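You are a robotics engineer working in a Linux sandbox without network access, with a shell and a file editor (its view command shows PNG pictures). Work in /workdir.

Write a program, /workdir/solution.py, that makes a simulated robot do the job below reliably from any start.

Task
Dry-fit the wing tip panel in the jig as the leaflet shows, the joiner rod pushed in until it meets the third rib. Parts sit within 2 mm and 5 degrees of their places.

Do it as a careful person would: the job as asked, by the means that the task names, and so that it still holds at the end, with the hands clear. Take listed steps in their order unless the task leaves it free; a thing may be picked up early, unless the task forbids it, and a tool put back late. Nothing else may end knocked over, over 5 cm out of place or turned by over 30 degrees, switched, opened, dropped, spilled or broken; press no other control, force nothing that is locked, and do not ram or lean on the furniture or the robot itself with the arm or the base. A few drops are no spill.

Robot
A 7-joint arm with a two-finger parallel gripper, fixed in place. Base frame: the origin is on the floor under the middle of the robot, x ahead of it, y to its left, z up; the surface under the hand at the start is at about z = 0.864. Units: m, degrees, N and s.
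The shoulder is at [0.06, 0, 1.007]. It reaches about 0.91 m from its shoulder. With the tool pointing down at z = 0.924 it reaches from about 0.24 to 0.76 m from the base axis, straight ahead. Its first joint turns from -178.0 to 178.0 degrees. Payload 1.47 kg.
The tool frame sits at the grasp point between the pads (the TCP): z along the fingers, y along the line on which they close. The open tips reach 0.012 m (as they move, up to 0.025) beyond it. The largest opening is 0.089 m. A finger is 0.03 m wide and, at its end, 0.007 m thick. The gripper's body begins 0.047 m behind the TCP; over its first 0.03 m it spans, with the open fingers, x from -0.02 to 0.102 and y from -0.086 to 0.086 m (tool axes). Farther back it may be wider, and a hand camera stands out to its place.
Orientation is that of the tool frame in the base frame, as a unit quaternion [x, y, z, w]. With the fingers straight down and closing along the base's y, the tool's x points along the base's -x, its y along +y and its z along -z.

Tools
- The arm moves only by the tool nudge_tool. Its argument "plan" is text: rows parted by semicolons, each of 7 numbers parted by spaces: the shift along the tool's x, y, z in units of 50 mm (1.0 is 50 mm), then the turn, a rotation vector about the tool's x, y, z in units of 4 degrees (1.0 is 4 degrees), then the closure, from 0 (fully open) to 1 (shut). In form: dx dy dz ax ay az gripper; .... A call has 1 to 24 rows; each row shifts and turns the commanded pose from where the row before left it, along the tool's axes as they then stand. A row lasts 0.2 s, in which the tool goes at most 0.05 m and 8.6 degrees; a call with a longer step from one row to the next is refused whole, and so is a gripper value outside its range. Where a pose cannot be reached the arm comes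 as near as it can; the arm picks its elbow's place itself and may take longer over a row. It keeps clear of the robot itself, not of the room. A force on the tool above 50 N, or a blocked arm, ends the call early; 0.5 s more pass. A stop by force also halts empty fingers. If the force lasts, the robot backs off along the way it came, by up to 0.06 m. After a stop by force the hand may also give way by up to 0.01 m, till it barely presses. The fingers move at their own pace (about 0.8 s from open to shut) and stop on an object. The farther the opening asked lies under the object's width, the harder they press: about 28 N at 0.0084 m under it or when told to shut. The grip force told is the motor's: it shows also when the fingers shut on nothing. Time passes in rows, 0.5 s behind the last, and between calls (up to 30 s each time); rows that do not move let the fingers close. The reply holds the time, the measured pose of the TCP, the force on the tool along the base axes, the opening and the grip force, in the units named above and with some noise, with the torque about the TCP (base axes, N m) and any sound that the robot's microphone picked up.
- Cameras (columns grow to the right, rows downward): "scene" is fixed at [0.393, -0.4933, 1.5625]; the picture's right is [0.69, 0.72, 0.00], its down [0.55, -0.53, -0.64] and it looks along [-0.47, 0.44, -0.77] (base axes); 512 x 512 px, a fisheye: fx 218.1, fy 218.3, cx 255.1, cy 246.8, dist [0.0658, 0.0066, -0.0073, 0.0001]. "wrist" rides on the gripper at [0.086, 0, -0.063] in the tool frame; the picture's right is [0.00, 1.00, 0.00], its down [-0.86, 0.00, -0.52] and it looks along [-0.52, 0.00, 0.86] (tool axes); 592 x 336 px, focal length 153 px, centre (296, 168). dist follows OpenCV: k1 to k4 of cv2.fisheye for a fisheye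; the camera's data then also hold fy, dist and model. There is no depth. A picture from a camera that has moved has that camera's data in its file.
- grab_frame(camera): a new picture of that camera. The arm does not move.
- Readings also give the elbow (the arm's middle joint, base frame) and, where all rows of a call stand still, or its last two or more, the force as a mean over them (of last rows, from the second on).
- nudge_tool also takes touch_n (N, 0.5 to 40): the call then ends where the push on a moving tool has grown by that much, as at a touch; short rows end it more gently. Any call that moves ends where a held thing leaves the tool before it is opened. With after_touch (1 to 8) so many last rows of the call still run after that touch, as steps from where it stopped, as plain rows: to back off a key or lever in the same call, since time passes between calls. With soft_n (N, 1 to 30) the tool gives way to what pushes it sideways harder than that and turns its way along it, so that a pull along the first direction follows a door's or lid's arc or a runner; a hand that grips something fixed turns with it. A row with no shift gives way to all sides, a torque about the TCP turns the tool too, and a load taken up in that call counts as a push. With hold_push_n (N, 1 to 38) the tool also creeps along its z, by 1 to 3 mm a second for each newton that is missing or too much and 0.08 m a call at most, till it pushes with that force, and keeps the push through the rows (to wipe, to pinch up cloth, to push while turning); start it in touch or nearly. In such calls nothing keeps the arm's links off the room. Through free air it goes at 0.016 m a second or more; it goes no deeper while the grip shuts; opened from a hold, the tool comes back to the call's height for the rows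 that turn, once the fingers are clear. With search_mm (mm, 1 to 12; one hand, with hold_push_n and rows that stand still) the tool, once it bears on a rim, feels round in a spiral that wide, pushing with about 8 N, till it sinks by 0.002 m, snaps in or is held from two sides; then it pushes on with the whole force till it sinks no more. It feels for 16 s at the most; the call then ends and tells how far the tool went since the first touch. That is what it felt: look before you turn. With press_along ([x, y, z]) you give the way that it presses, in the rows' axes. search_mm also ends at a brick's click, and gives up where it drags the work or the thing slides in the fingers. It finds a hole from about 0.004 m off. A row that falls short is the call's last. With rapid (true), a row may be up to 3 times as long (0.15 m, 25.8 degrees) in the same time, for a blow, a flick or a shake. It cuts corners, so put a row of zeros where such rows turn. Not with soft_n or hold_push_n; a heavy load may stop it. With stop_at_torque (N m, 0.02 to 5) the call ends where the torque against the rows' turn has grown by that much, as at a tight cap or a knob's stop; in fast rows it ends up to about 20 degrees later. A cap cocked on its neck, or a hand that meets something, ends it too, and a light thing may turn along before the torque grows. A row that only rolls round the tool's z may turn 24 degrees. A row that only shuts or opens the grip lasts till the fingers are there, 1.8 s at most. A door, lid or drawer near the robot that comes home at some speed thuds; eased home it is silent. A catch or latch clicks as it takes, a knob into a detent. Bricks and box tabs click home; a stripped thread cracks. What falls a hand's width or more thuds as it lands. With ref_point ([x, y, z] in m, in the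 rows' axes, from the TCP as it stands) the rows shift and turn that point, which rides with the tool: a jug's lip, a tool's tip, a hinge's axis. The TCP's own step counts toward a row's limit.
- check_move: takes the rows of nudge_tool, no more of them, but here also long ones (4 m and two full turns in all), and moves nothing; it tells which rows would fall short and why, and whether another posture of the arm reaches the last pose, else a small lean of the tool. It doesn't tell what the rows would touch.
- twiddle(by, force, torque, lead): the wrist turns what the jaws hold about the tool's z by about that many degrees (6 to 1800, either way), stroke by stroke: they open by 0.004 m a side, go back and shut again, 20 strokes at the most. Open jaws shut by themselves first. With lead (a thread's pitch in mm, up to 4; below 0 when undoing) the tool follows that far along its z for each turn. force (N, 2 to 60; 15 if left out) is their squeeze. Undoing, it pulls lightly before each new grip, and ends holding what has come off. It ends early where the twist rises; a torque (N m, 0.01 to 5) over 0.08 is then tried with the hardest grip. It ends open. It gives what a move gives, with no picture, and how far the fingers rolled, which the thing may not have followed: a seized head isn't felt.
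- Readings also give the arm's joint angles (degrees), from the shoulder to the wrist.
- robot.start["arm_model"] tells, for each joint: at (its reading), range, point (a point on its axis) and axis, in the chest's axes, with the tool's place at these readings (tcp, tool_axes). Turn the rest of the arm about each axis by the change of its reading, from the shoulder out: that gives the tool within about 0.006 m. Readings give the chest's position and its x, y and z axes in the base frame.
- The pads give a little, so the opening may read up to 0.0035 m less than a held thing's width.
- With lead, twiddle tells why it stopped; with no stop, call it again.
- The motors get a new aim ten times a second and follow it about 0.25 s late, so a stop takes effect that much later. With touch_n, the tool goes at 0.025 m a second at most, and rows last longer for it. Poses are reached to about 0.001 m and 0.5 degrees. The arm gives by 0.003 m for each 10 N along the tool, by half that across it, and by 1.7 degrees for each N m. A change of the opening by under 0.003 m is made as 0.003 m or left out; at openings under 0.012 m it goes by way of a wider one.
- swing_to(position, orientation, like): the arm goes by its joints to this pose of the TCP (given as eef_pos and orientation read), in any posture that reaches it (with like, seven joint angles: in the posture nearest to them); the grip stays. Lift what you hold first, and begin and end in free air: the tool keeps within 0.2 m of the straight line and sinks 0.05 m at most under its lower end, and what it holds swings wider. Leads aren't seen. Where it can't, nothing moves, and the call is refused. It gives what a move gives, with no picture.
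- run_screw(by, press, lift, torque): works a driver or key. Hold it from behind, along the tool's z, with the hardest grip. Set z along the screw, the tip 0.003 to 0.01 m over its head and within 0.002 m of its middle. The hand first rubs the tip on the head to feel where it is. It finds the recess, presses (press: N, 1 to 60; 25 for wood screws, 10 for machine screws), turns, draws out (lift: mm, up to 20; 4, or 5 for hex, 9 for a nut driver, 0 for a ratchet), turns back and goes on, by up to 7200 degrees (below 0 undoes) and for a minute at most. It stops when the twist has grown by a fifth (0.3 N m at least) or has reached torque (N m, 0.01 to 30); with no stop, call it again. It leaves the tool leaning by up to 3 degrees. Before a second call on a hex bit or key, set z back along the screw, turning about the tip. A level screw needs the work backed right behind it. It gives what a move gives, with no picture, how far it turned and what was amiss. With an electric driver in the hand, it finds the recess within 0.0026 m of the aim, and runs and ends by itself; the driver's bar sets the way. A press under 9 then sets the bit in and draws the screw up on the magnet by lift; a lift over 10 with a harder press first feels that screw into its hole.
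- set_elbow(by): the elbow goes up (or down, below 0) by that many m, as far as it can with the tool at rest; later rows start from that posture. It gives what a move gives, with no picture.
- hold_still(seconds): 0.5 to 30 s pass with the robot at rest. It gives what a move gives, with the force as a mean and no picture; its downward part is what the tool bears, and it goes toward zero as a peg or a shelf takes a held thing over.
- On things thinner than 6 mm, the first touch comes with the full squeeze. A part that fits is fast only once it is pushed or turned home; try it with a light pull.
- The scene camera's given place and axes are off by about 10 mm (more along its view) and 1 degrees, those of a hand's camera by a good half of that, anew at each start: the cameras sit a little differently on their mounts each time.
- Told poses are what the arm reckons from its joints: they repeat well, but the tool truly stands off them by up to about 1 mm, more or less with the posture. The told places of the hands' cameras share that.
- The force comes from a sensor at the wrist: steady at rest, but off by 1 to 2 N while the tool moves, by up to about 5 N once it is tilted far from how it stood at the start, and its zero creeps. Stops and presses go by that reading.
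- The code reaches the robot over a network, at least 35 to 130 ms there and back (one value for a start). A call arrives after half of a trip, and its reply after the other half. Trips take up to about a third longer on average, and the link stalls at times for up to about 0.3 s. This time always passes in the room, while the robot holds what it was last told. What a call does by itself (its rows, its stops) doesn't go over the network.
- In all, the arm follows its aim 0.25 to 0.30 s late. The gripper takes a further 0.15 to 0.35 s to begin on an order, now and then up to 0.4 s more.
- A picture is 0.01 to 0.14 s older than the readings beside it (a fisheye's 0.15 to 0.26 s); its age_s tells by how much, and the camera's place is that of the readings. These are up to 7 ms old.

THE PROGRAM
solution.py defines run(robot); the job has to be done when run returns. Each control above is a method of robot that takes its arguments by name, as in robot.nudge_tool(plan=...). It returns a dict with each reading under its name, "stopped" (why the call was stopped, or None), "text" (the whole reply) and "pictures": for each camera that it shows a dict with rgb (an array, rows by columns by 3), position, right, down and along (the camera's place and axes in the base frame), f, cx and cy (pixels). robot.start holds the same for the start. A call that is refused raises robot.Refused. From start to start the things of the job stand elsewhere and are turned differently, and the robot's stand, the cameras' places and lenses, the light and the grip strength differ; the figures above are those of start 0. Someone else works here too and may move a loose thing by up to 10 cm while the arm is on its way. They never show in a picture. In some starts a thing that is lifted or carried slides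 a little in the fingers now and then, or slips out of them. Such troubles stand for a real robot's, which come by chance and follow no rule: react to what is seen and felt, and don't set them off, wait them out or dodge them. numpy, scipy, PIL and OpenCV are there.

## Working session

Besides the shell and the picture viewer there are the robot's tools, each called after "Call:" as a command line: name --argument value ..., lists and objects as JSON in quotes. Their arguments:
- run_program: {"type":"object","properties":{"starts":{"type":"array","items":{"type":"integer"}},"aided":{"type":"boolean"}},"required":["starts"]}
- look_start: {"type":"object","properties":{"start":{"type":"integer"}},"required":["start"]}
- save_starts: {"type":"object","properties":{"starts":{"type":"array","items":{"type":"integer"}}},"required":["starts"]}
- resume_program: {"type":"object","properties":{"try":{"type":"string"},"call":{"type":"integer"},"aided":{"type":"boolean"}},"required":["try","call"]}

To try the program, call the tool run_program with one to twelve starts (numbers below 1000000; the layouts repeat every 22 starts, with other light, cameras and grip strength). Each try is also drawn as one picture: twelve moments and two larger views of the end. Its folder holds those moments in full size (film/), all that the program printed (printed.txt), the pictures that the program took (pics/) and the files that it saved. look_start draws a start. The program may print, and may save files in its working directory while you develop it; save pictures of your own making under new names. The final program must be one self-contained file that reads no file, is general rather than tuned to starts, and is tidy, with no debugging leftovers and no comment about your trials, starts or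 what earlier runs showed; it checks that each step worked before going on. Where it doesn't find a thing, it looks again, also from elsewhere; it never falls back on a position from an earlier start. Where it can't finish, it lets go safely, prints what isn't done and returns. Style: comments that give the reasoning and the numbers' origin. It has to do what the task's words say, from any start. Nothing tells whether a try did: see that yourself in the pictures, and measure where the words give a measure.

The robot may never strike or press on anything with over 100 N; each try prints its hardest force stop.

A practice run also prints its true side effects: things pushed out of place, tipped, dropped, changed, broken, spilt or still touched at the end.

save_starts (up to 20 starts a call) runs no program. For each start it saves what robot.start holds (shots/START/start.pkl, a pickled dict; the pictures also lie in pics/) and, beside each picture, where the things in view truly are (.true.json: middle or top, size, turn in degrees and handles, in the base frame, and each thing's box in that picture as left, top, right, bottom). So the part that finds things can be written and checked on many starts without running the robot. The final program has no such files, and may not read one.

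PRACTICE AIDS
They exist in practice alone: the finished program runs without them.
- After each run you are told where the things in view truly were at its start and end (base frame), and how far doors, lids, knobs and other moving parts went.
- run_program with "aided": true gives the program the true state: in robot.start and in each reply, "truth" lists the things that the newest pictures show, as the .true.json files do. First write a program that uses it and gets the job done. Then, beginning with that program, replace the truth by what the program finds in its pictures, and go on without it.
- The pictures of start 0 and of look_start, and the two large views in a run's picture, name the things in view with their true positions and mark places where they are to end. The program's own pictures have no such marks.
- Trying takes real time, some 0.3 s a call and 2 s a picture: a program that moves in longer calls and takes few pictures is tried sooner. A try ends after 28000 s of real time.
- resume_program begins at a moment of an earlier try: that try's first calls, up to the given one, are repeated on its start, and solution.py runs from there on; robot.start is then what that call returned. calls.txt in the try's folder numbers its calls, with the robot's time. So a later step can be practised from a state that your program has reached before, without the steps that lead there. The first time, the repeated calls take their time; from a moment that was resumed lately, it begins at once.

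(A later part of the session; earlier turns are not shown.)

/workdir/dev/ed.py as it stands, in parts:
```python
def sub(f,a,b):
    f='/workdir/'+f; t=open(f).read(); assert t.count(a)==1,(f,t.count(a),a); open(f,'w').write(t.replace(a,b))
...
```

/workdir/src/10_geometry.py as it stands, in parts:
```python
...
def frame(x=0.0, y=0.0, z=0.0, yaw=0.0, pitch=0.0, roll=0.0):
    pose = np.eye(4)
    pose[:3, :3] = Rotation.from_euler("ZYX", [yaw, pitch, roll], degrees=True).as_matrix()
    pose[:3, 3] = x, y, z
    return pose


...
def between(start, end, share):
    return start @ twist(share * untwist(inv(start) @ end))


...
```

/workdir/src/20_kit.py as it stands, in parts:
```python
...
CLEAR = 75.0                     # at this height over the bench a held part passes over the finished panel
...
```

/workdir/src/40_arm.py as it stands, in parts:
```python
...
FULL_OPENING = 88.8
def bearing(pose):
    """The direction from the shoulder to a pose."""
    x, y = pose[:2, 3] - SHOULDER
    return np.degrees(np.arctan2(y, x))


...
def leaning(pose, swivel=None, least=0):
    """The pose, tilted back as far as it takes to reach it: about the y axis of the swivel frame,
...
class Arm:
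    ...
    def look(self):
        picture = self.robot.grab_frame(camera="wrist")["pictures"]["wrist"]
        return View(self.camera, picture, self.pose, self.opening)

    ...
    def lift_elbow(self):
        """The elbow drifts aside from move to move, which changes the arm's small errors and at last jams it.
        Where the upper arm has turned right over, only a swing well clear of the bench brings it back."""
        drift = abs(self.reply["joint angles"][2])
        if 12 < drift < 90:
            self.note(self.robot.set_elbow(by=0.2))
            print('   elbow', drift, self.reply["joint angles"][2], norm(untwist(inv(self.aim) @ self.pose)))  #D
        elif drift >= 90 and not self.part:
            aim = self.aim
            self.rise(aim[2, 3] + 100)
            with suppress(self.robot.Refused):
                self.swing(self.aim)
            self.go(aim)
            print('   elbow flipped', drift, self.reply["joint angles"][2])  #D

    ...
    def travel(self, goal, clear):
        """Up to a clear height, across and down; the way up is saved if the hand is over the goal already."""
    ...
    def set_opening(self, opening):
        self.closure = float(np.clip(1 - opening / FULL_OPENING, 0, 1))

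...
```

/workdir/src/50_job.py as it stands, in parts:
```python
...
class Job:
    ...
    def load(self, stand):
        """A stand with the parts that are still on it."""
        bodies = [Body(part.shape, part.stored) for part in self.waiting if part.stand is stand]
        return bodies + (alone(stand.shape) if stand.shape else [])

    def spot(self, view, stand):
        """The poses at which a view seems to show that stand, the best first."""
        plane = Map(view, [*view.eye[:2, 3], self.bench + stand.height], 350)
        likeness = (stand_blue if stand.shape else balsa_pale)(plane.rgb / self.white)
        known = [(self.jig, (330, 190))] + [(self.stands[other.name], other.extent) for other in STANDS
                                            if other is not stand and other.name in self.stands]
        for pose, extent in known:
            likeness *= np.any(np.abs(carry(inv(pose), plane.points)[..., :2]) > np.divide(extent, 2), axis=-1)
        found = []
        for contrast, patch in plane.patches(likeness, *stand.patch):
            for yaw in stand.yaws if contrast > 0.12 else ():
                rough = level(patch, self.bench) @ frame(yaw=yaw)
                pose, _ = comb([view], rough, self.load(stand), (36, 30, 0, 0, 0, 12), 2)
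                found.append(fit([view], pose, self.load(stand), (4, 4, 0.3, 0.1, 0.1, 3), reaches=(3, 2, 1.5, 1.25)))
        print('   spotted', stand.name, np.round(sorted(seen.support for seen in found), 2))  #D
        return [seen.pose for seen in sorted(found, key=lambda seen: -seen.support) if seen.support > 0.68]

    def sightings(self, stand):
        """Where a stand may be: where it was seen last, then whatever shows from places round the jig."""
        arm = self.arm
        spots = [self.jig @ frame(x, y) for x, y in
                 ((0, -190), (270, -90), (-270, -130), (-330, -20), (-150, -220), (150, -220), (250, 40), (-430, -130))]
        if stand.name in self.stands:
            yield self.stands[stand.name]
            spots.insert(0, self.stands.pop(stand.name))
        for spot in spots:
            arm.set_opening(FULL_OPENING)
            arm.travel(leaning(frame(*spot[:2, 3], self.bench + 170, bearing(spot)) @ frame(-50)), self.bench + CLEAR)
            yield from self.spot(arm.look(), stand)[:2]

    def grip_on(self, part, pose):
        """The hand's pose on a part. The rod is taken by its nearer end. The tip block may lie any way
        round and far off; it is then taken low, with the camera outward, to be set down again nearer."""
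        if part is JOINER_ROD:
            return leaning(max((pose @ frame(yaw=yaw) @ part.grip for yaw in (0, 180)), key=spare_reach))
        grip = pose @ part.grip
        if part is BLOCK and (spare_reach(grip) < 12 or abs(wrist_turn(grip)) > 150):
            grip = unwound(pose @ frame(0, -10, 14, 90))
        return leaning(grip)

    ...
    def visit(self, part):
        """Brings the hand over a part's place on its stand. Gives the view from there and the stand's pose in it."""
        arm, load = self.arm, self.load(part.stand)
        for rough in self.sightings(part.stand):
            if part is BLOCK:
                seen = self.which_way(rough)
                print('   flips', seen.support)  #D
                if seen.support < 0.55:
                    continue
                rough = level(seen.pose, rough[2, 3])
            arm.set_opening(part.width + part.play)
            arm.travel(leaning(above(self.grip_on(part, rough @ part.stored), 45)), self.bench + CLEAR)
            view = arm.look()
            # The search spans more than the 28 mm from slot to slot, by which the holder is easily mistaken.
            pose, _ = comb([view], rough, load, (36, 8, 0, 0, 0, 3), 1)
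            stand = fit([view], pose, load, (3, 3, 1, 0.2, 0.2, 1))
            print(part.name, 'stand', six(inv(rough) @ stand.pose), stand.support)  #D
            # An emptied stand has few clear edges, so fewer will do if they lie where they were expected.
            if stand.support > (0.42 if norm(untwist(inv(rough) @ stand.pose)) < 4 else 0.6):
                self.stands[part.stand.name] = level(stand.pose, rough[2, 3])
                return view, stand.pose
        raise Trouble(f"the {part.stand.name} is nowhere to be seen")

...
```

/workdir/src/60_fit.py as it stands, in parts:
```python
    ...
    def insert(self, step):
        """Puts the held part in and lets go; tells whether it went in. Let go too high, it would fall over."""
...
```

```bash
cd /workdir && grep -h elbow runs/036_start50/notes.txt | awk '{printf "%s>%s(%s) ",$2,$3,$4}'; echo; grep -h 'spotted\|flips' runs/036_start{52,59,61}/notes.txt | tr '\n' ';'; python3 - <<'E'
import pickle
L=pickle.load(open('/workdir/runs/036_start50/log.pkl','rb'))
n=0
for a,c in zip(L['calls'],L['calls'][1:]):
    if 'elbow' in c['text'].split('\n')[0].lower() and n<3 or (n<3 and c['t']>380 and abs(c['joint angles'][2])>30): print(a['joint angles']); print(c['text'][:600]); n+=1
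E
grep -n elbow runs/036_start50/calls.txt | head -3
```

```text
13.6>13.6(0.73) 13.7>13.7(0.64) 18.8>18.8(0.88) 19.1>19.1(0.76) 28.8>17.6(0.52) 19.8>19.9(0.55) 19.4>19.5(0.91) 30.3>22.3(0.64) 22.3>22.3(0.98) 19.6>19.7(0.41) 31.0>21.1(0.9) 23.9>23.9(1.06) 25.3>25.4(0.41) 36.0>27.3(0.52) 30.5>30.5(0.81) 15.6>15.7(0.72) 15.9>15.9(0.56) 31.5>31.5(0.47) 40.8>31.4(0.59) 35.0>35.0(0.47) 18.3>18.3(0.8) 18.5>18.5(0.48) 35.6>35.6(1.06) 43.8>34.5(0.51) 38.3>38.3(0.24) 43.3>26.2(0.73) 31.4>12.0(1.87) 13.2>13.2(0.36) 12.9>12.9(0.53) 15.5>-15.4(0.77) 24.4>24.3(0.5) 24.9>24.9(0.64) 22.2>22.2(0.71) 21.9>21.9(0.32) 18.2>18.2(0.41) 28.4>28.4(0.97) 28.5>28.5(0.77) 24.5>24.5(0.49) 23.5>23.5(0.48) 22.4>22.4(0.67) 29.4>29.5(0.59) 13.5>13.6(0.78) 36.5>19.9(0.91) 28.4>28.4(0.62) 28.3>3.3(0.92) 30.2>-17.7(3.26) 14.4>-14.4(0.94) 16.2>16.1(0.6) 16.5>16.5(0.78) 17.3>17.3(0.6) 21.2>21.3(0.62) 20.8>20.8(0.85) 
   spotted stick rest [0.17 0.2  0.42 0.5  0.58 0.77];   spotted rib holder [0.2  0.22];   spotted rib holder [0.29 0.36 0.46 0.62];   spotted rib holder [];   spotted rib holder [];   spotted rib holder [];   spotted rib holder [0.31 0.42 0.51 0.84];   spotted tip block [0.41 0.44 0.45 0.47];   spotted tip block [0.12 0.13 0.34 0.37 0.44 0.46];   spotted tip block [0.04 0.07 0.44 0.47 0.94 0.98];   flips 0.9;   flips 0.8;   spotted joiner rest [];   spotted joiner rest [];   spotted joiner rest [0.33 0.34 0.81];   spotted stick rest [0.18 0.19 0.44 0.5  0.53 0.77];   spotted rib holder [0.2 0.2];   spotted rib holder [0.25 0.42 0.52 0.74];   spotted tip block [0.45 0.47 0.55 0.57 0.62 0.67];   spotted tip block [0.22 0.29 0.44 0.5  0.58 0.65];   spotted tip block [0.23 0.25 0.32 0.36 0.42 0.45];   spotted tip block [0.   0.   0.28 0.32 0.95 0.99];   flips 0.85;   flips 0.93;   spotted joiner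 rest [];   spotted joiner rest [];   spotted joiner rest [0.5  0.53 0.91];   spotted stick rest [0.23 0.26 0.31 0.43 0.58 0.84];   spotted rib holder [0.21 0.22];   spotted rib holder [0.21 0.21];   spotted rib holder [];   spotted rib holder [];   spotted rib holder [];   spotted rib holder [];   spotted rib holder [0.25 0.39 0.51 0.72];   spotted tip block [0.04 0.08 0.41 0.42 0.42 0.46];   spotted tip block [0.08 0.11 0.38 0.43 0.43 0.43];   spotted tip block [0.04 0.07 0.33 0.39 0.54 0.69];   flips 0.89;   flips 0.74;   spotted joiner rest [];   spotted joiner rest [];   spotted joiner rest [0.29 0.42 0.74];[24.4, -14.1, 15.7, 134.6, 5.4, 49.1, -5.1]
t: 380.1
eef_pos: [0.2936, 0.5138, 0.9639]
orientation: [0.921, 0.38, 0.08, -0.034]
contact_force: [0.1, 0.7, 0.2]
torque: [-0.1, 0.03, -0.02]
grip_width: 0.0031
grasp_force: 24.4
joint angles: [37.9, 13.3, 31.5, 105.6, -13.3, 54.4, 30.2]
elbow: [0.1309, 0.09, 1.2819]
joints allow a turn about the tool's z of: [150.0, -230.0]
chest position: [0.0, -0.0, 1.0071]
chest axes: [[1.0, 0.0, 0.0], [0.0, 1.0, 0.0], [0.0, 0.0, 1.0]]
[37.9, 13.3, 31.5, 105.6, -13.3, 54.4, 30.2]
t: 381.1
eef_pos: [0.2941, 0.513, 0.9638]
orientation: [0.921, 0.38, 0.08, -0.034]
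contact_force: [-0.1, 0.2, 0.1]
torque: [-0.03, 0.0, -0.01]
grip_width: 0.0031
grasp_force: 24.1
joint angles: [37.7, 13.2, 31.5, 105.8, -13.2, 54.3, 30.1]
elbow: [0.131, 0.0892, 1.2819]
out of reach, approached as far as the arm can: row 1
chest position: [0.0, -0.0, 1.0071]
chest axes: [[1.0, 0.0, 0.0], [0.0, 1.0, 0.0], [0.0, 0.0, 1.0]]
[37.7, 13.2, 31.5, 105.8, -13.2, 54.3, 30.1]
t: 382.3
eef_pos: [0.2944, 0.5135, 0.9478]
orientation: [0.921, 0.38, 0.08, -0.034]
contact_force: [0.2, 0.2, 0.2]
torque: [-0.03, 0.06, 0.0]
grip_width: 0.0031
grasp_force: 24.6
joint angles: [38.0, 14.3, 31.2, 107.2, -14.2, 52.0, 30.8]
elbow: [0.1342, 0.0931, 1.2799]
joints allow a turn about the tool's z of: [150.0, -230.0]
chest position: [0.0, -0.0, 1.0071]
chest axes: [[1.0, 0.0, 0.0], [0.0, 1.0, 0.0], [0.0, 0.0, 1.0]]
20:20 51.5 s set_elbow
24:24 55.0 s set_elbow
91:91 150.6 s set_elbow
```

```bash
cd /workdir && cat > /tmp/e3.py <<'E'
exec(open('/workdir/dev/ed.py').read())
G,K,A,J,R,F,U=['src/'+n for n in '10_geometry.py 20_kit.py 40_arm.py 50_job.py 55_recover.py 60_fit.py 70_run.py'.split()]
sub(A,"if 12 < drift < 90:","if 20 < drift < 90:")
sub(J,'"""The poses at which a view seems to show that stand, the best first."""','"""The two fits by which a view seems most to show that stand, the better first."""')
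sub(J,"        return [seen.pose for seen in sorted(found, key=lambda seen: -seen.support) if seen.support > 0.68]","        return sorted(found, key=lambda seen: -seen.support)[:2]")
between(J,'    def sightings(','    def grip_on(','''    def sightings(self, stand):
        """Where a stand may be: where it was seen last, then what shows clearly from places round the jig,
        and at last what showed only faintly. A true sighting has 0.7 or more of its edges, a false one seldom 0.65."""
        arm, faint = self.arm, []
        spots = [self.jig @ frame(x, y) for x, y in
                 ((0, -190), (270, -90), (-270, -130), (-330, -20), (250, 40), (-150, -220), (150, -220), (-430, -130))]
        if stand.name in self.stands:
            yield self.stands[stand.name]
            spots.insert(0, self.stands.pop(stand.name))
        for spot in spots:
            arm.set_opening(FULL_OPENING)
            arm.travel(leaning(frame(*spot[:2, 3], self.bench + 170, bearing(spot)) @ frame(-50)), self.bench + CLEAR)
            for seen in self.spot(arm.look(), stand):
                if seen.support > 0.68:
                    yield seen.pose
                elif seen.support > 0.5:
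                    faint.append(seen)
        yield from [seen.pose for seen in sorted(faint, key=lambda seen: -seen.support)[:5]]

''')
sub(J,'''        for rough in self.sightings(part.stand):
''','''        for rough in self.sightings(part.stand):
            known = rough is self.stands.get(part.stand.name)
''')
sub(J,'''fewer will do if they lie where they were expected.
            if stand.support > (0.42 if norm(''','''fewer will do if they lie where they were before.
            if stand.support > (0.42 if known and norm(''')
E
python3 /tmp/e3.py && ./go.sh && dev/short.sh 36 56 rib6 block | cut -c1-170; dev/short.sh 36 59 survey spar | cut -c1-150
```

```text
KEEP rib6 t 470
 elbow 25 25 1
 spotted tip block [0.4 0.4 0.5 0.5 0.5 0.5]
 elbow 12.4 12.4 0.3
 spotted tip block [0.1 0.3 0.3 0.4 0.4 0.4]
 elbow 39 17.3 0.5
 spotted tip block [0.4 0.5 0.5 0.7 0.8 0.9]
 elbow 25 25 0.6
 flips 0.9
 elbow 12.1 12.1 0.7
tip block stand [-0.2 1.8 -0.9 -0.1 0 0] 0.96
 part [0 0 -0.1 0 0 0] 0.96
 elbow 12.1 12.1 0.9
 grip 0 [0.3 0.1 0.2] [0.3 -0.2 0.5 -0.1 -0.2 0]
 elbow 25 5.8 0.5
 flips 0
 spotted tip block [0 0.1 0.3 0.3 0.9 0.9]
 flips 0.9
tip block stand [0.1 1.8 -1.1 -0.2 0 -0.1] 1
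 part [0 0 0 0 0.1 0] 1
 look over [-312 -67 -4 -60 0 0 ] t 524 search 0
 seek [-312 -66 -2.9 -60 0.7 0] 0.66
 grip 19.6 [0.4 0.5 0.5] [0.6 0.4 -0.7 0.2 0 -0.1]
 elbow 48 -48 1.4
 down True -0.7 [-0.6 -1.4 -0.7 0 0 0.1] [0.1 -0.4 0.6 ]
 elbow 33 -33 0.5
 flips 0.9
 elbow 23 -23 0.5
tip block stand [0 0.1 -0.2 -0.1 0 -0.2] 1
 part [0.1 0 -0.1 0 0.3 0] 1
 elbow 23 -23 0.8
 grip 19.6 [0.5 -0.1 0.6] [0 -0.1 -0.1 -0.2 0.3 0.1]
 elbow 26 -25 0.8
 in hand [0.1 0.2 0.4 -0.1 0.8 0] 1 19.6 jig [-0.2 -0.1 -0.1 0 0 -0.1]
 down True 6.4 [-0.3 0.8 6.4 0.1 0.1 0] [0 0.6 0.8 ]
 press (145, -28, 27)
 down True -1 [0.3 -0.2 -1 0 0 -0.2] [0 0.1 1 ]
 press (145, 45, 11.7)
 down True -1.4 [0.4 0.3 -1.4 0.1 0.2 -0.1] [0.2 0.2 1.1 ]
 heights [-1 -1.4]
KEEP block t 612
KEEP survey t 40
WILL DROP []
 spotted stick rest [0.2 0.2 0.4 0.5 0.5 0.8]
main spar stand [-0.2 1 0.8 0 0 0.5] 0.76
 part [0.1 0 -0.2 0 -0.1 0.2] 0.93
 grip 2.7 [-0.1 -0.2 0.1] [-0.5 0.3 -0.9 -0.1 0 0.1]
DROPPED the main spar slipped out of the fingers
 look over [-19.3 -174 59 0.5 0 0 ] t 64 search 0
 stand [0.3 -0.3 -0.2 0 0.1 0.2] 0.83
 part [4 -2.2 1.2 -0.1 0.2 0] 0.17
 seek [-21 -182 3.5 0.6 0.1 88] 0.56
 pinned [0 -0.3 0.1 -0.1 -0.1 -0.1] [0 0.2 -0.1]
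 drag [30 0] 0 [43 0.2 0.7 180 -0.1 -0.1] [-1.1 1.2 2.5] None
 look over [8.5 -182 3.6 0.6 0 0 ] t 116 search 1
 elbow 17.2 17.2 0.5
 elbow 18.1 18 0.7
 elbow 18.6 18.6 0.4
 stand [0.5 0.1 0.3 0 0.1 0.3] 0.83
 part [8 0.7 3.5 0.4 -2 0.2] 0.18
 seek [6.4 -180 3.2 0.6 0.1 89] 0.67
 elbow 14.6 14.6 0.3
 pinned [0.3 -0.6 0.3 0.1 -0.1 -0.1] [0.4 0.3 0 ]
 grab [130 0 -2.4 0 0 0 ] 30 0
 elbow 24 24 0.7
 grip 17.9 [0.3 0.1 -0.3] [-0.1 -0.1 -0.6 0.3 0.1 0.1]
 elbow 26 26 0.9
 down True 3 [-0.7 -0.5 3 -0.1 0 -0.1] [0.2 -0.2 0.3 ]
 elbow 52 43 0.5
 pushed False [-0.1 -3.8 -7.5 0.1 0 -0.1] [0 0.3 -0.4]
 pushed False [0.2 4.7 -8 0.1 0 -0.1] [0.5 0.5 -0.1]
 pushed False [-0.1 2.2 -8.2 0.2 0 -0.1] [0.2 0.4 -0.4]
 elbow 42 25 0.6
 grip 2.7 [0.2 0.3 -0.5] [0.2 -0.1 -0.1 0.2 0 -0.1]
 elbow 29 29 1.1
 down True 6.7 [0.1 -0.2 6.7 -0.1 0.1 -0.3 ] [0.2 -0.2 -0.5 ]
 sweep [0 1.5 0 0 0 0 ] [] [-0.1 -0.2 -0.5 ]
 down True 0.1 [0.1 -0.1 0.1 -0.1 0.1 -0.3 ] [0 -0.1 0 ]
 look over [-18.7 -174 3.5 -179 0 0 ] t 231 search 2
 elbow 34 18.8 0.7
 elbow 19.6 19.5 0.6
 elbow 20 20 0.6
 stand [0 0.7 0 0.1 0 0.4] 0.89
 part [0.4 -0.4 -0.1 0 0 -0.1] 0.93
 elbow 22 22 0.6
main spar stand [0 -0.2 0.2 -0.1 0 0.6] 0.77
 part [0.4 -0.1 -0.2 0 0 0.1] 0.95
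 elbow 22 22 0.7
 grip 2.7 [0 0.5 -0.5] [-0.3 -0.1 -0.5 0.3 0 -0.1]
 elbow 20 20 1.5
 in hand [-0.2 -0.1 -0.4 -0.1 0.1 0.1] 0.9 2.7 jig [0.2 -0.2 0.1 -0.1 0 0]
 post [-0.4 0.5 16.6 -0.1 -0.1 0.3]
 down True -1 [-0.2 0.2 -0.9 0 -0.2 0.1] [0 0.3 -0.3 ]
 elbow 22 22 0.4
 press (-100, -40, 17.4)
 down True 0 [-0.3 -0.1 0 0 0.1 -0.1] [-0.3 -0.4 -0.1 ]
 elbow 14.8 14.8 0.8
 press (100, -40, 17.4)
 down True 0 [0.1 0.2 0 0 0.1 -0.1] [-0.1 0.4 0 ]
 heights [0 0]
PRESS AGAIN
KEEP spar t 287
```

Call:
run_program --starts '[62,63,64,65,66,67,68,69,70,71,72,73]' --aided true

```text
start 62: the program ran to its end; ended at 726 s after 494 calls; force stops 0; side effects: none; picture: runs/037_start62/film.png
truly, at the start (base frame, m): slotted main spar middle [0.476, 0.179, 0.884], turned -95.0 degrees; notched trailing edge middle [0.51, 0.176, 0.886], turned -95.0 degrees; bored root rib middle [0.683, -0.133, 0.886], turned -77.0 degrees; bored root rib middle [0.664, -0.051, 0.886], turned -77.0 degrees; outer rib middle [0.658, -0.024, 0.886], turned -77.0 degrees; outer rib middle [0.67, -0.078, 0.886], turned -77.0 degrees; outer rib middle [0.677, -0.105, 0.886], turned -77.0 degrees; outer rib middle [0.69, -0.16, 0.886], turned -77.0 degrees; slotted tip block middle [0.471, 0.578, 0.877], turned 5.0 degrees; leading edge dowel middle [0.429, 0.183, 0.883], turned -95.0 degrees; square top spar middle [0.453, 0.181, 0.883], turned -95.0 degrees; carbon joiner rod middle [0.526, 0.573, 0.884], turned -97.0 degrees; stick rest middle [0.474, 0.179, 0.873], turned -95.0 degrees; joiner rest middle [0.527, 0.572, 0.873], turned -97.0 degrees
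truly, at the end (base frame, m): slotted main spar middle [0.625, 0.229, 0.889], turned -90.0 degrees; notched trailing edge middle [0.732, 0.229, 0.884], turned -90.0 degrees; bored root rib middle [0.65, 0.305, 0.893], turned -90.0 degrees; bored root rib middle [0.65, 0.354, 0.893], turned -90.0 degrees; outer rib middle [0.65, 0.254, 0.893], turned -90.0 degrees; outer rib middle [0.65, 0.205, 0.893], turned -90.0 degrees; outer rib middle [0.65, 0.155, 0.893], turned -90.0 degrees; outer rib middle [0.65, 0.104, 0.893], turned -90.0 degrees; slotted tip block middle [0.646, 0.093, 0.893], turned -90.0 degrees; leading edge dowel middle [0.586, 0.24, 0.893], turned -90.0 degrees; square top spar middle [0.625, 0.24, 0.904], turned -90.0 degrees; carbon joiner rod middle [0.649, 0.321, 0.892], turned 90.0 degrees; stick rest middle [0.474, 0.179, 0.873], turned -95.0 degrees; joiner rest middle [0.527, 0.572, 0.873], turned -97.0 degrees; wing panel leaflet middle [0.895, 0.164, 1.179], turned -89.0 degrees; waxed paper carton middle [0.84, 0.02, 0.889], turned -96.0 degrees
truly, parts that move: upper right workbench drawer slides from 0 (shut) to 300 (open) mm: 0 at the start, 0 to 0 on the way, 0 at the end
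finished

start 63: the program ran to its end; ended at 815 s after 557 calls; force stops 0; side effects: none; picture: runs/037_start63/film.png
truly, at the start (base frame, m): slotted main spar middle [0.213, 0.381, 0.884], turned -44.0 degrees; notched trailing edge middle [0.236, 0.405, 0.886], turned -44.0 degrees; bored root rib middle [0.558, 0.236, 0.886], turned -64.0 degrees; bored root rib middle [0.521, 0.311, 0.886], turned -64.0 degrees; outer rib middle [0.509, 0.336, 0.886], turned -64.0 degrees; outer rib middle [0.533, 0.286, 0.886], turned -64.0 degrees; outer rib middle [0.546, 0.261, 0.886], turned -64.0 degrees; outer rib middle [0.571, 0.21, 0.886], turned -64.0 degrees; leading edge dowel middle [0.179, 0.347, 0.883], turned -44.0 degrees; square top spar middle [0.196, 0.364, 0.883], turned -44.0 degrees; carbon joiner rod middle [0.059, 0.564, 0.884], turned -54.0 degrees; rib holder middle [0.537, 0.272, 0.872], turned -64.0 degrees; stick rest middle [0.211, 0.379, 0.873], turned -44.0 degrees
truly, at the end (base frame, m): notched trailing edge middle [0.39, 0.574, 0.884], turned -45.0 degrees; bored root rib middle [0.279, 0.568, 0.893], turned -45.0 degrees; bored root rib middle [0.244, 0.604, 0.893], turned -45.0 degrees; outer rib middle [0.315, 0.534, 0.893], turned -45.0 degrees; outer rib middle [0.35, 0.499, 0.893], turned -45.0 degrees; outer rib middle [0.386, 0.463, 0.893], turned -45.0 degrees; outer rib middle [0.421, 0.428, 0.893], turned -45.0 degrees; slotted tip block middle [0.426, 0.417, 0.893], turned -45.0 degrees; leading edge dowel middle [0.279, 0.479, 0.893], turned -45.0 degrees; square top spar middle [0.308, 0.506, 0.904], turned -45.0 degrees; carbon joiner rod middle [0.267, 0.579, 0.892], turned 135.0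 degrees; joiner rest middle [0.059, 0.565, 0.873], turned -55.0 degrees; stick rest middle [0.211, 0.379, 0.873], turned -45.0 degrees; wing panel leaflet middle [0.547, 0.646, 1.179], turned -45.0 degrees; waxed paper carton middle [0.615, 0.502, 0.889], turned -51.0 degrees; balsa sheet middle [0.138, 0.945, 0.872], turned -43.0 degrees
finished

start 64: the program ran to its end; ended at 885 s after 601 calls; force stops 0; side effects: none; picture: runs/037_start64/film.png
truly, at the start (base frame, m): slotted main spar middle [0.285, 0.389, 0.884], turned -37.0 degrees; notched trailing edge middle [0.306, 0.416, 0.886], turned -37.0 degrees; bored root rib middle [0.643, 0.316, 0.886], turned -12.0 degrees; bored root rib middle [0.56, 0.333, 0.886], turned -12.0 degrees; outer rib middle [0.533, 0.339, 0.886], turned -12.0 degrees; outer rib middle [0.588, 0.327, 0.886], turned -12.0 degrees; outer rib middle [0.615, 0.322, 0.886], turned -12.0 degrees; outer rib middle [0.67, 0.31, 0.886], turned -12.0 degrees; slotted tip block middle [0.154, 0.762, 0.877], turned -8.0 degrees; leading edge dowel middle [0.257, 0.351, 0.883], turned -37.0 degrees; square top spar middle [0.271, 0.37, 0.883], turned -37.0 degrees; carbon joiner rod middle [0.063, 0.556, 0.884], turned -53.0 degrees; stick rest middle [0.284, 0.388, 0.873], turned -37.0 degrees
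truly, at the end (base frame, m): notched trailing edge middle [0.426, 0.609, 0.884], turned -45.0 degrees; bored root rib middle [0.315, 0.604, 0.893], turned -45.0 degrees; bored root rib middle [0.279, 0.639, 0.893], turned -45.0 degrees; outer rib middle [0.35, 0.569, 0.893], turned -45.0 degrees; outer rib middle [0.385, 0.533, 0.893], turned -45.0 degrees; outer rib middle [0.42, 0.498, 0.893], turned -45.0 degrees; outer rib middle [0.456, 0.463, 0.893], turned -45.0 degrees; slotted tip block middle [0.462, 0.452, 0.893], turned -45.0 degrees; leading edge dowel middle [0.314, 0.514, 0.893], turned -45.0 degrees; square top spar middle [0.343, 0.541, 0.904], turned -45.0 degrees; carbon joiner rod middle [0.302, 0.615, 0.892], turned 135.0 degrees; stick rest middle [0.284, 0.388, 0.873], turned -37.0 degrees; joiner rest middle [0.064, 0.557, 0.873], turned -53.0 degrees; wing panel leaflet middle [0.582, 0.674, 1.179], turned -46.0 degrees; waxed paper carton middle [0.65, 0.538, 0.889], turned -51.0 degrees; balsa sheet middle [0.174, 0.98, 0.872], turned -43.0 degrees
truly, parts that move: upper right workbench drawer slides from 0 (shut) to 300 (open) mm: 0 at the start, 0 to 0 on the way, 0 at the end
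finished

start 65: the program ran to its end; ended at 776 s after 533 calls; force stops 0; side effects: none; picture: runs/037_start65/film.png
truly, at the start (base frame, m): slotted main spar middle [0.28, 0.343, 0.884], turned -45.0 degrees; notched trailing edge middle [0.304, 0.367, 0.886], turned -45.0 degrees; bored root rib middle [0.611, 0.131, 0.886], turned -59.0 degrees; bored root rib middle [0.567, 0.203, 0.886], turned -59.0 degrees; outer rib middle [0.553, 0.227, 0.886], turned -59.0 degrees; outer rib middle [0.582, 0.179, 0.886], turned -59.0 degrees; outer rib middle [0.596, 0.155, 0.886], turned -59.0 degrees; outer rib middle [0.625, 0.107, 0.886], turned -59.0 degrees; slotted tip block middle [0.184, 0.641, 0.877], turned -179.0 degrees; leading edge dowel middle [0.246, 0.31, 0.883], turned -45.0 degrees; square top spar middle [0.263, 0.326, 0.883], turned -45.0 degrees; carbon joiner rod middle [0.071, 0.61, 0.884], turned -33.0 degrees; stick rest middle [0.278, 0.342, 0.873], turned -45.0 degrees; rib holder middle [0.587, 0.165, 0.872], turned -59.0 degrees
truly, at the end (base frame, m): notched trailing edge middle [0.461, 0.503, 0.884], turned -45.0 degrees; bored root rib middle [0.35, 0.498, 0.893], turned -45.0 degrees; bored root rib middle [0.315, 0.533, 0.893], turned -45.0 degrees; outer rib middle [0.386, 0.462, 0.893], turned -45.0 degrees; outer rib middle [0.421, 0.427, 0.893], turned -45.0 degrees; outer rib middle [0.456, 0.392, 0.893], turned -45.0 degrees; outer rib middle [0.492, 0.357, 0.893], turned -45.0 degrees; slotted tip block middle [0.498, 0.346, 0.893], turned -45.0 degrees; leading edge dowel middle [0.35, 0.408, 0.893], turned -45.0 degrees; square top spar middle [0.377, 0.436, 0.904], turned -45.0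 degrees; carbon joiner rod middle [0.338, 0.509, 0.892], turned 135.0 degrees; stick rest middle [0.279, 0.342, 0.873], turned -45.0 degrees; joiner rest middle [0.071, 0.611, 0.873], turned -34.0 degrees; wing panel leaflet middle [0.619, 0.579, 1.179], turned -46.0 degrees; waxed paper carton middle [0.686, 0.431, 0.889], turned -51.0 degrees; balsa sheet middle [0.209, 0.874, 0.872], turned -43.0 degrees
truly, parts that move: upper right workbench drawer slides from 0 (shut) to 300 (open) mm: 0 at the start, 0 to 0 on the way, 0 at the end
finished

start 66: the program ran to its end; ended at 699 s after 448 calls; force stops 0; side effects: wj tip is still touched; picture: runs/037_start66/film.png
truly, at the start (base frame, m): slotted main spar middle [0.282, 0.33, 0.884], turned -48.0 degrees; notched trailing edge middle [0.307, 0.353, 0.886], turned -48.0 degrees; bored root rib middle [0.566, 0.118, 0.886], turned -72.0 degrees; bored root rib middle [0.541, 0.198, 0.886], turned -72.0 degrees; outer rib middle [0.532, 0.225, 0.886], turned -72.0 degrees; outer rib middle [0.549, 0.171, 0.886], turned -72.0 degrees; outer rib middle [0.558, 0.145, 0.886], turned -72.0 degrees; outer rib middle [0.575, 0.092, 0.886], turned -72.0 degrees; slotted tip block middle [0.028, 0.746, 0.877], turned 132.0 degrees; leading edge dowel middle [0.246, 0.299, 0.883], turned -48.0 degrees; square top spar middle [0.264, 0.314, 0.883], turned -48.0 degrees; carbon joiner rod middle [0.146, 0.624, 0.884], turned -19.0 degrees; stick rest middle [0.28, 0.329, 0.873], turned -48.0 degrees; wing panel leaflet middle [0.618, 0.575, 1.179], turned -45.0 degrees; rib holder middle [0.551, 0.157, 0.872], turned -72.0 degrees
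truly, at the end (base frame, m): slotted main spar middle [0.386, 0.427, 0.889], turned -45.0 degrees; notched trailing edge middle [0.461, 0.503, 0.884], turned -45.0 degrees; bored root rib middle [0.35, 0.498, 0.893], turned -45.0 degrees; bored root rib middle [0.315, 0.534, 0.893], turned -45.0 degrees; outer rib middle [0.386, 0.463, 0.893], turned -45.0 degrees; outer rib middle [0.421, 0.428, 0.893], turned -45.0 degrees; outer rib middle [0.456, 0.392, 0.893], turned -45.0 degrees; outer rib middle [0.492, 0.357, 0.893], turned -45.0 degrees; slotted tip block middle [0.56, 0.159, 0.903], turned -162.0 degrees; leading edge dowel middle [0.246, 0.298, 0.883], turned -49.0 degrees; square top spar middle [0.263, 0.314, 0.883], turned -49.0 degrees; carbon joiner rod middle [0.146, 0.624, 0.884], turned -19.0 degrees; rib holder middle [0.551, 0.158, 0.872], turned -72.0 degrees; waxed paper carton middle [0.686, 0.431, 0.889], turned -51.0 degrees; stick rest middle [0.28, 0.328, 0.873], turned -49.0 degrees
Trouble('the arm did not get through (out of reach)')

start 67: the program ran to its end; ended at 881 s after 573 calls; force stops 0; side effects: none; picture: runs/037_start67/film.png
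truly, at the start (base frame, m): slotted main spar middle [0.308, 0.372, 0.884], turned -48.0 degrees; notched trailing edge middle [0.333, 0.395, 0.886], turned -48.0 degrees; bored root rib middle [0.664, 0.244, 0.886], turned -30.0 degrees; bored root rib middle [0.591, 0.286, 0.886], turned -30.0 degrees; outer rib middle [0.567, 0.3, 0.886], turned -30.0 degrees; outer rib middle [0.615, 0.272, 0.886], turned -30.0 degrees; outer rib middle [0.64, 0.258, 0.886], turned -30.0 degrees; outer rib middle [0.688, 0.23, 0.886], turned -30.0 degrees; slotted tip block middle [0.112, 0.791, 0.877], turned 35.0 degrees; leading edge dowel middle [0.273, 0.34, 0.883], turned -48.0 degrees; square top spar middle [0.29, 0.356, 0.883], turned -48.0 degrees; carbon joiner rod middle [0.069, 0.554, 0.884], turned -38.0 degrees
truly, at the end (base frame, m): slotted main spar middle [0.385, 0.498, 0.889], turned -45.0 degrees; notched trailing edge middle [0.461, 0.574, 0.884], turned -45.0 degrees; bored root rib middle [0.35, 0.569, 0.893], turned -45.0 degrees; bored root rib middle [0.315, 0.604, 0.893], turned -45.0 degrees; outer rib middle [0.386, 0.533, 0.893], turned -45.0 degrees; outer rib middle [0.421, 0.498, 0.893], turned -45.0 degrees; outer rib middle [0.456, 0.463, 0.893], turned -45.0 degrees; outer rib middle [0.491, 0.428, 0.893], turned -45.0 degrees; slotted tip block middle [0.497, 0.417, 0.893], turned -45.0 degrees; leading edge dowel middle [0.35, 0.479, 0.893], turned -45.0 degrees; square top spar middle [0.378, 0.506, 0.904], turned -45.0 degrees; carbon joiner rod middle [0.338, 0.58, 0.892], turned 135.0 degrees; stick rest middle [0.306, 0.371, 0.873], turned -48.0 degrees; joiner rest middle [0.069, 0.555, 0.873], turned -38.0 degrees; wing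 panel leaflet middle [0.609, 0.652, 1.179], turned -46.0 degrees; waxed paper carton middle [0.686, 0.502, 0.889], turned -51.0 degrees
finished

start 68: the program ran to its end; ended at 771 s after 518 calls; force stops 0; side effects: none; picture: runs/037_start68/film.png
truly, at the start (base frame, m): slotted main spar middle [0.197, 0.34, 0.884], turned -48.0 degrees; notched trailing edge middle [0.223, 0.362, 0.886], turned -48.0 degrees; bored root rib middle [0.528, 0.238, 0.886], turned -36.0 degrees; bored root rib middle [0.46, 0.288, 0.886], turned -36.0 degrees; outer rib middle [0.437, 0.304, 0.886], turned -36.0 degrees; outer rib middle [0.483, 0.271, 0.886], turned -36.0 degrees; outer rib middle [0.506, 0.255, 0.886], turned -36.0 degrees; outer rib middle [0.551, 0.222, 0.886], turned -36.0 degrees; slotted tip block middle [0.075, 0.724, 0.877], turned 169.0 degrees; leading edge dowel middle [0.162, 0.308, 0.883], turned -48.0 degrees; square top spar middle [0.179, 0.324, 0.883], turned -48.0 degrees; carbon joiner rod middle [0.018, 0.508, 0.884], turned -59.0 degrees; rib holder middle [0.493, 0.261, 0.872], turned -36.0 degrees; stick rest middle [0.196, 0.338, 0.873], turned -48.0 degrees; waxed paper carton middle [0.58, 0.467, 0.889], turned -51.0 degrees; wing panel leaflet middle [0.524, 0.61, 1.179], turned -45.0 degrees
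truly, at the end (base frame, m): slotted main spar middle [0.279, 0.463, 0.889], turned -45.0 degrees; notched trailing edge middle [0.355, 0.539, 0.884], turned -45.0 degrees; bored root rib middle [0.244, 0.533, 0.893], turned -45.0 degrees; bored root rib middle [0.209, 0.569, 0.893], turned -45.0 degrees; outer rib middle [0.28, 0.498, 0.893], turned -45.0 degrees; outer rib middle [0.315, 0.463, 0.893], turned -45.0 degrees; outer rib middle [0.35, 0.428, 0.893], turned -45.0 degrees; outer rib middle [0.386, 0.393, 0.893], turned -45.0 degrees; slotted tip block middle [0.392, 0.381, 0.893], turned -45.0 degrees; leading edge dowel middle [0.244, 0.444, 0.893], turned -45.0 degrees; square top spar middle [0.271, 0.471, 0.904], turned -45.0 degrees; carbon joiner rod middle [0.232, 0.544, 0.892], turned 135.0 degrees; joiner rest middle [0.018, 0.509, 0.873], turned -59.0 degrees; stick rest middle [0.196, 0.339, 0.873], turned -48.0 degrees; wing panel leaflet middle [0.524, 0.61, 1.179], turned -45.0 degrees; waxed paper carton middle [0.58, 0.467, 0.889], turned -51.0 degrees
finished

start 69: the program ran to its end; ended at 726 s after 509 calls; force stops 0; side effects: none; picture: runs/037_start69/film.png
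truly, at the start (base frame, m): slotted main spar middle [0.116, 0.417, 0.884], turned -47.0 degrees; notched trailing edge middle [0.14, 0.44, 0.886], turned -47.0 degrees; bored root rib middle [0.479, 0.205, 0.886], turned -27.0 degrees; bored root rib middle [0.404, 0.243, 0.886], turned -27.0 degrees; outer rib middle [0.379, 0.256, 0.886], turned -27.0 degrees; outer rib middle [0.429, 0.231, 0.886], turned -27.0 degrees; outer rib middle [0.454, 0.218, 0.886], turned -27.0 degrees; outer rib middle [0.504, 0.193, 0.886], turned -27.0 degrees; slotted tip block middle [0.039, 0.669, 0.877], turned -143.0 degrees; leading edge dowel middle [0.081, 0.384, 0.883], turned -47.0 degrees; square top spar middle [0.098, 0.4, 0.883], turned -47.0 degrees; carbon joiner rod middle [-0.094, 0.614, 0.884], turned -58.0 degrees; stick rest middle [0.114, 0.416, 0.873], turned -47.0 degrees
truly, at the end (base frame, m): notched trailing edge middle [0.32, 0.574, 0.884], turned -45.0 degrees; bored root rib middle [0.208, 0.569, 0.893], turned -45.0 degrees; bored root rib middle [0.173, 0.604, 0.893], turned -45.0 degrees; outer rib middle [0.244, 0.533, 0.893], turned -45.0 degrees; outer rib middle [0.279, 0.498, 0.893], turned -45.0 degrees; outer rib middle [0.315, 0.463, 0.893], turned -45.0 degrees; outer rib middle [0.35, 0.428, 0.893], turned -45.0 degrees; slotted tip block middle [0.356, 0.417, 0.893], turned -45.0 degrees; leading edge dowel middle [0.209, 0.478, 0.893], turned -45.0 degrees; square top spar middle [0.236, 0.506, 0.904], turned -45.0 degrees; carbon joiner rod middle [0.196, 0.579, 0.892], turned 135.0 degrees; stick rest middle [0.115, 0.416, 0.873], turned -46.0 degrees; joiner rest middle [-0.093, 0.614, 0.873], turned -57.0 degrees; wing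 panel leaflet middle [0.476, 0.646, 1.179], turned -45.0 degrees; waxed paper carton middle [0.544, 0.502, 0.889], turned -51.0 degrees; balsa sheet middle [0.068, 0.945, 0.872], turned -43.0 degrees
truly, parts that move: upper right workbench drawer slides from 0 (shut) to 300 (open) mm: 0 at the start, 0 to 0 on the way, 0 at the end
finished

start 70: the program ran to its end; ended at 732 s after 511 calls; force stops 0; side effects: none; picture: runs/037_start70/film.png
truly, at the start (base frame, m): slotted main spar middle [0.257, 0.366, 0.884], turned -48.0 degrees; notched trailing edge middle [0.282, 0.388, 0.886], turned -48.0 degrees; bored root rib middle [0.544, 0.17, 0.886], turned -29.0 degrees; bored root rib middle [0.471, 0.211, 0.886], turned -29.0 degrees; outer rib middle [0.446, 0.224, 0.886], turned -29.0 degrees; outer rib middle [0.495, 0.197, 0.886], turned -29.0 degrees; outer rib middle [0.52, 0.184, 0.886], turned -29.0 degrees; outer rib middle [0.569, 0.157, 0.886], turned -29.0 degrees; slotted tip block middle [0.195, 0.66, 0.877], turned -43.0 degrees; leading edge dowel middle [0.222, 0.334, 0.883], turned -48.0 degrees; square top spar middle [0.239, 0.349, 0.883], turned -48.0 degrees; carbon joiner rod middle [0.058, 0.522, 0.884], turned -27.0 degrees; rib holder middle [0.506, 0.188, 0.872], turned -29.0 degrees; stick rest middle [0.255, 0.364, 0.873], turned -48.0 degrees
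truly, at the end (base frame, m): slotted main spar middle [0.35, 0.463, 0.889], turned -45.0 degrees; notched trailing edge middle [0.426, 0.539, 0.884], turned -45.0 degrees; bored root rib middle [0.314, 0.533, 0.893], turned -45.0 degrees; bored root rib middle [0.279, 0.569, 0.893], turned -45.0 degrees; outer rib middle [0.35, 0.498, 0.893], turned -45.0 degrees; outer rib middle [0.385, 0.463, 0.893], turned -45.0 degrees; outer rib middle [0.421, 0.428, 0.893], turned -45.0 degrees; outer rib middle [0.455, 0.393, 0.897], turned -43.0 degrees; slotted tip block middle [0.462, 0.381, 0.893], turned -44.0 degrees; leading edge dowel middle [0.314, 0.443, 0.893], turned -45.0 degrees; square top spar middle [0.342, 0.471, 0.905], turned -45.0 degrees; carbon joiner rod middle [0.302, 0.544, 0.892], turned 135.0 degrees; stick rest middle [0.255, 0.364, 0.873], turned -47.0 degrees; joiner rest middle [0.058, 0.522, 0.873], turned -27.0 degrees; upper right workbench drawer middle [0.319, 0.434, 0.72], slid to 0.0 (shut 0.0, open 0.3); wing panel leaflet middle [0.582, 0.611, 1.179], turned -45.0 degrees
truly, parts that move: upper right workbench drawer slides from 0 (shut) to 300 (open) mm: 0 at the start, 0 to 0 on the way, 0 at the end; lower right workbench drawer slides from 0 (shut) to 300 (open) mm: 0 at the start, 0 to 0 on the way, 0 at the end
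finished

start 71: the program ran to its end; ended at 1014 s after 633 calls; force stops 0; side effects: none; picture: runs/037_start71/film.png
truly, at the start (base frame, m): slotted main spar middle [0.152, 0.383, 0.884], turned -39.0 degrees; notched trailing edge middle [0.173, 0.409, 0.886], turned -39.0 degrees; bored root rib middle [0.449, 0.129, 0.886], turned -65.0 degrees; bored root rib middle [0.414, 0.205, 0.886], turned -65.0 degrees; outer rib middle [0.402, 0.231, 0.886], turned -65.0 degrees; outer rib middle [0.425, 0.18, 0.886], turned -65.0 degrees; outer rib middle [0.437, 0.155, 0.886], turned -65.0 degrees; outer rib middle [0.46, 0.104, 0.886], turned -65.0 degrees; slotted tip block middle [0.07, 0.71, 0.877], turned -160.0 degrees; leading edge dowel middle [0.123, 0.346, 0.883], turned -39.0 degrees; square top spar middle [0.137, 0.364, 0.883], turned -39.0 degrees; carbon joiner rod middle [-0.05, 0.564, 0.884], turned -29.0 degrees; stick rest middle [0.151, 0.381, 0.873], turned -39.0 degrees; joiner rest middle [-0.05, 0.565, 0.873], turned -29.0 degrees
truly, at the end (base frame, m): slotted main spar middle [0.28, 0.463, 0.889], turned -45.0 degrees; notched trailing edge middle [0.355, 0.538, 0.884], turned -45.0 degrees; bored root rib middle [0.244, 0.534, 0.893], turned -45.0 degrees; bored root rib middle [0.209, 0.569, 0.893], turned -45.0 degrees; outer rib middle [0.28, 0.498, 0.893], turned -45.0 degrees; outer rib middle [0.315, 0.463, 0.893], turned -45.0 degrees; outer rib middle [0.35, 0.428, 0.893], turned -45.0 degrees; outer rib middle [0.386, 0.393, 0.893], turned -45.0 degrees; slotted tip block middle [0.392, 0.381, 0.893], turned -44.0 degrees; leading edge dowel middle [0.246, 0.442, 0.893], turned -45.0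 degrees; square top spar middle [0.272, 0.471, 0.904], turned -45.0 degrees; carbon joiner rod middle [0.232, 0.544, 0.892], turned 135.0 degrees; stick rest middle [0.148, 0.378, 0.873], turned -39.0 degrees; upper right workbench drawer middle [0.248, 0.434, 0.72], slid to 0.0 (shut 0.0, open 0.3); joiner rest middle [-0.05, 0.565, 0.873], turned -29.0 degrees; wing panel leaflet middle [0.512, 0.611, 1.179], turned -45.0 degrees
truly, parts that move: upper right workbench drawer slides from 0 (shut) to 300 (open) mm: 0 at the start, 0 to 0 on the way, 0 at the end; lower right workbench drawer slides from 0 (shut) to 300 (open) mm: 0 at the start, 0 to 0 on the way, 0 at the end
finished

start 72: the program ran to its end; ended at 822 s after 531 calls; force stops 0; side effects: none; picture: runs/037_start72/film.png
truly, at the start (base frame, m): slotted main spar middle [0.153, 0.453, 0.884], turned -38.0 degrees; notched trailing edge middle [0.174, 0.48, 0.886], turned -38.0 degrees; bored root rib middle [0.409, 0.267, 0.886], turned -48.0 degrees; bored root rib middle [0.353, 0.33, 0.886], turned -48.0 degrees; outer rib middle [0.334, 0.351, 0.886], turned -48.0 degrees; outer rib middle [0.371, 0.309, 0.886], turned -48.0 degrees; outer rib middle [0.39, 0.288, 0.886], turned -48.0 degrees; outer rib middle [0.427, 0.246, 0.886], turned -48.0 degrees; slotted tip block middle [0.032, 0.757, 0.877], turned 6.0 degrees; leading edge dowel middle [0.124, 0.416, 0.883], turned -38.0 degrees; square top spar middle [0.139, 0.434, 0.883], turned -38.0 degrees; carbon joiner rod middle [-0.068, 0.633, 0.884], turned -38.0 degrees; rib holder middle [0.379, 0.297, 0.872], turned -48.0 degrees
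truly, at the end (base frame, m): notched trailing edge middle [0.32, 0.644, 0.884], turned -45.0 degrees; bored root rib middle [0.208, 0.639, 0.893], turned -45.0 degrees; bored root rib middle [0.173, 0.675, 0.893], turned -45.0 degrees; outer rib middle [0.244, 0.604, 0.893], turned -45.0 degrees; outer rib middle [0.28, 0.569, 0.893], turned -45.0 degrees; outer rib middle [0.315, 0.534, 0.893], turned -45.0 degrees; outer rib middle [0.35, 0.499, 0.893], turned -45.0 degrees; slotted tip block middle [0.356, 0.487, 0.893], turned -45.0 degrees; leading edge dowel middle [0.209, 0.549, 0.893], turned -45.0 degrees; square top spar middle [0.236, 0.577, 0.904], turned -45.0 degrees; carbon joiner rod middle [0.196, 0.65, 0.892], turned 135.0 degrees; stick rest middle [0.152, 0.452, 0.873], turned -38.0 degrees; wing panel leaflet middle [0.476, 0.717, 1.179], turned -45.0 degrees; waxed paper carton middle [0.544, 0.573, 0.889], turned -51.0 degrees; balsa sheet middle [0.067, 1.015, 0.872], turned -43.0 degrees; rib holder middle [0.379, 0.297, 0.872], turned -48.0 degrees
finished

start 73: the program ran to its end; ended at 1012 s after 723 calls; force stops 0; side effects: none; picture: runs/037_start73/film.png
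truly, at the start (base frame, m): slotted main spar middle [0.127, 0.395, 0.884], turned -44.0 degrees; notched trailing edge middle [0.151, 0.419, 0.886], turned -44.0 degrees; bored root rib middle [0.379, 0.196, 0.886], turned -54.0 degrees; bored root rib middle [0.33, 0.264, 0.886], turned -54.0 degrees; outer rib middle [0.314, 0.287, 0.886], turned -54.0 degrees; outer rib middle [0.347, 0.241, 0.886], turned -54.0 degrees; outer rib middle [0.363, 0.219, 0.886], turned -54.0 degrees; outer rib middle [0.396, 0.173, 0.886], turned -54.0 degrees; slotted tip block middle [0.05, 0.731, 0.877], turned 116.0 degrees; leading edge dowel middle [0.094, 0.361, 0.883], turned -44.0 degrees; square top spar middle [0.11, 0.378, 0.883], turned -44.0 degrees; rib holder middle [0.353, 0.229, 0.872], turned -54.0 degrees; wing panel leaflet middle [0.476, 0.646, 1.179], turned -45.0 degrees; stick rest middle [0.126, 0.393, 0.873], turned -44.0 degrees; waxed paper carton middle [0.544, 0.502, 0.889], turned -51.0 degrees
truly, at the end (base frame, m): slotted main spar middle [0.244, 0.498, 0.889], turned -45.0 degrees; notched trailing edge middle [0.32, 0.574, 0.884], turned -45.0 degrees; bored root rib middle [0.208, 0.569, 0.893], turned -45.0 degrees; bored root rib middle [0.173, 0.604, 0.893], turned -45.0 degrees; outer rib middle [0.244, 0.533, 0.893], turned -45.0 degrees; outer rib middle [0.279, 0.498, 0.893], turned -45.0 degrees; outer rib middle [0.315, 0.463, 0.893], turned -45.0 degrees; outer rib middle [0.35, 0.427, 0.893], turned -45.0 degrees; slotted tip block middle [0.356, 0.417, 0.893], turned -45.0 degrees; leading edge dowel middle [0.208, 0.478, 0.893], turned -45.0 degrees; square top spar middle [0.236, 0.506, 0.904], turned -45.0 degrees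; carbon joiner rod middle [0.196, 0.579, 0.892], turned 135.0 degrees; stick rest middle [0.126, 0.394, 0.873], turned -44.0 degrees; joiner rest middle [-0.061, 0.589, 0.873], turned -23.0 degrees; upper right workbench drawer middle [0.213, 0.469, 0.72], slid to 0.0 (shut 0.0, open 0.3); wing panel leaflet middle [0.476, 0.646, 1.179], turned -45.0 degrees
truly, parts that move: upper right workbench drawer slides from 0 (shut) to 300 (open) mm: 0 at the start, 0 to 0 on the way, 0 at the end; lower right workbench drawer slides from 0 (shut) to 300 (open) mm: 0 at the start, 0 to 0 on the way, 0 at the end
finished
```

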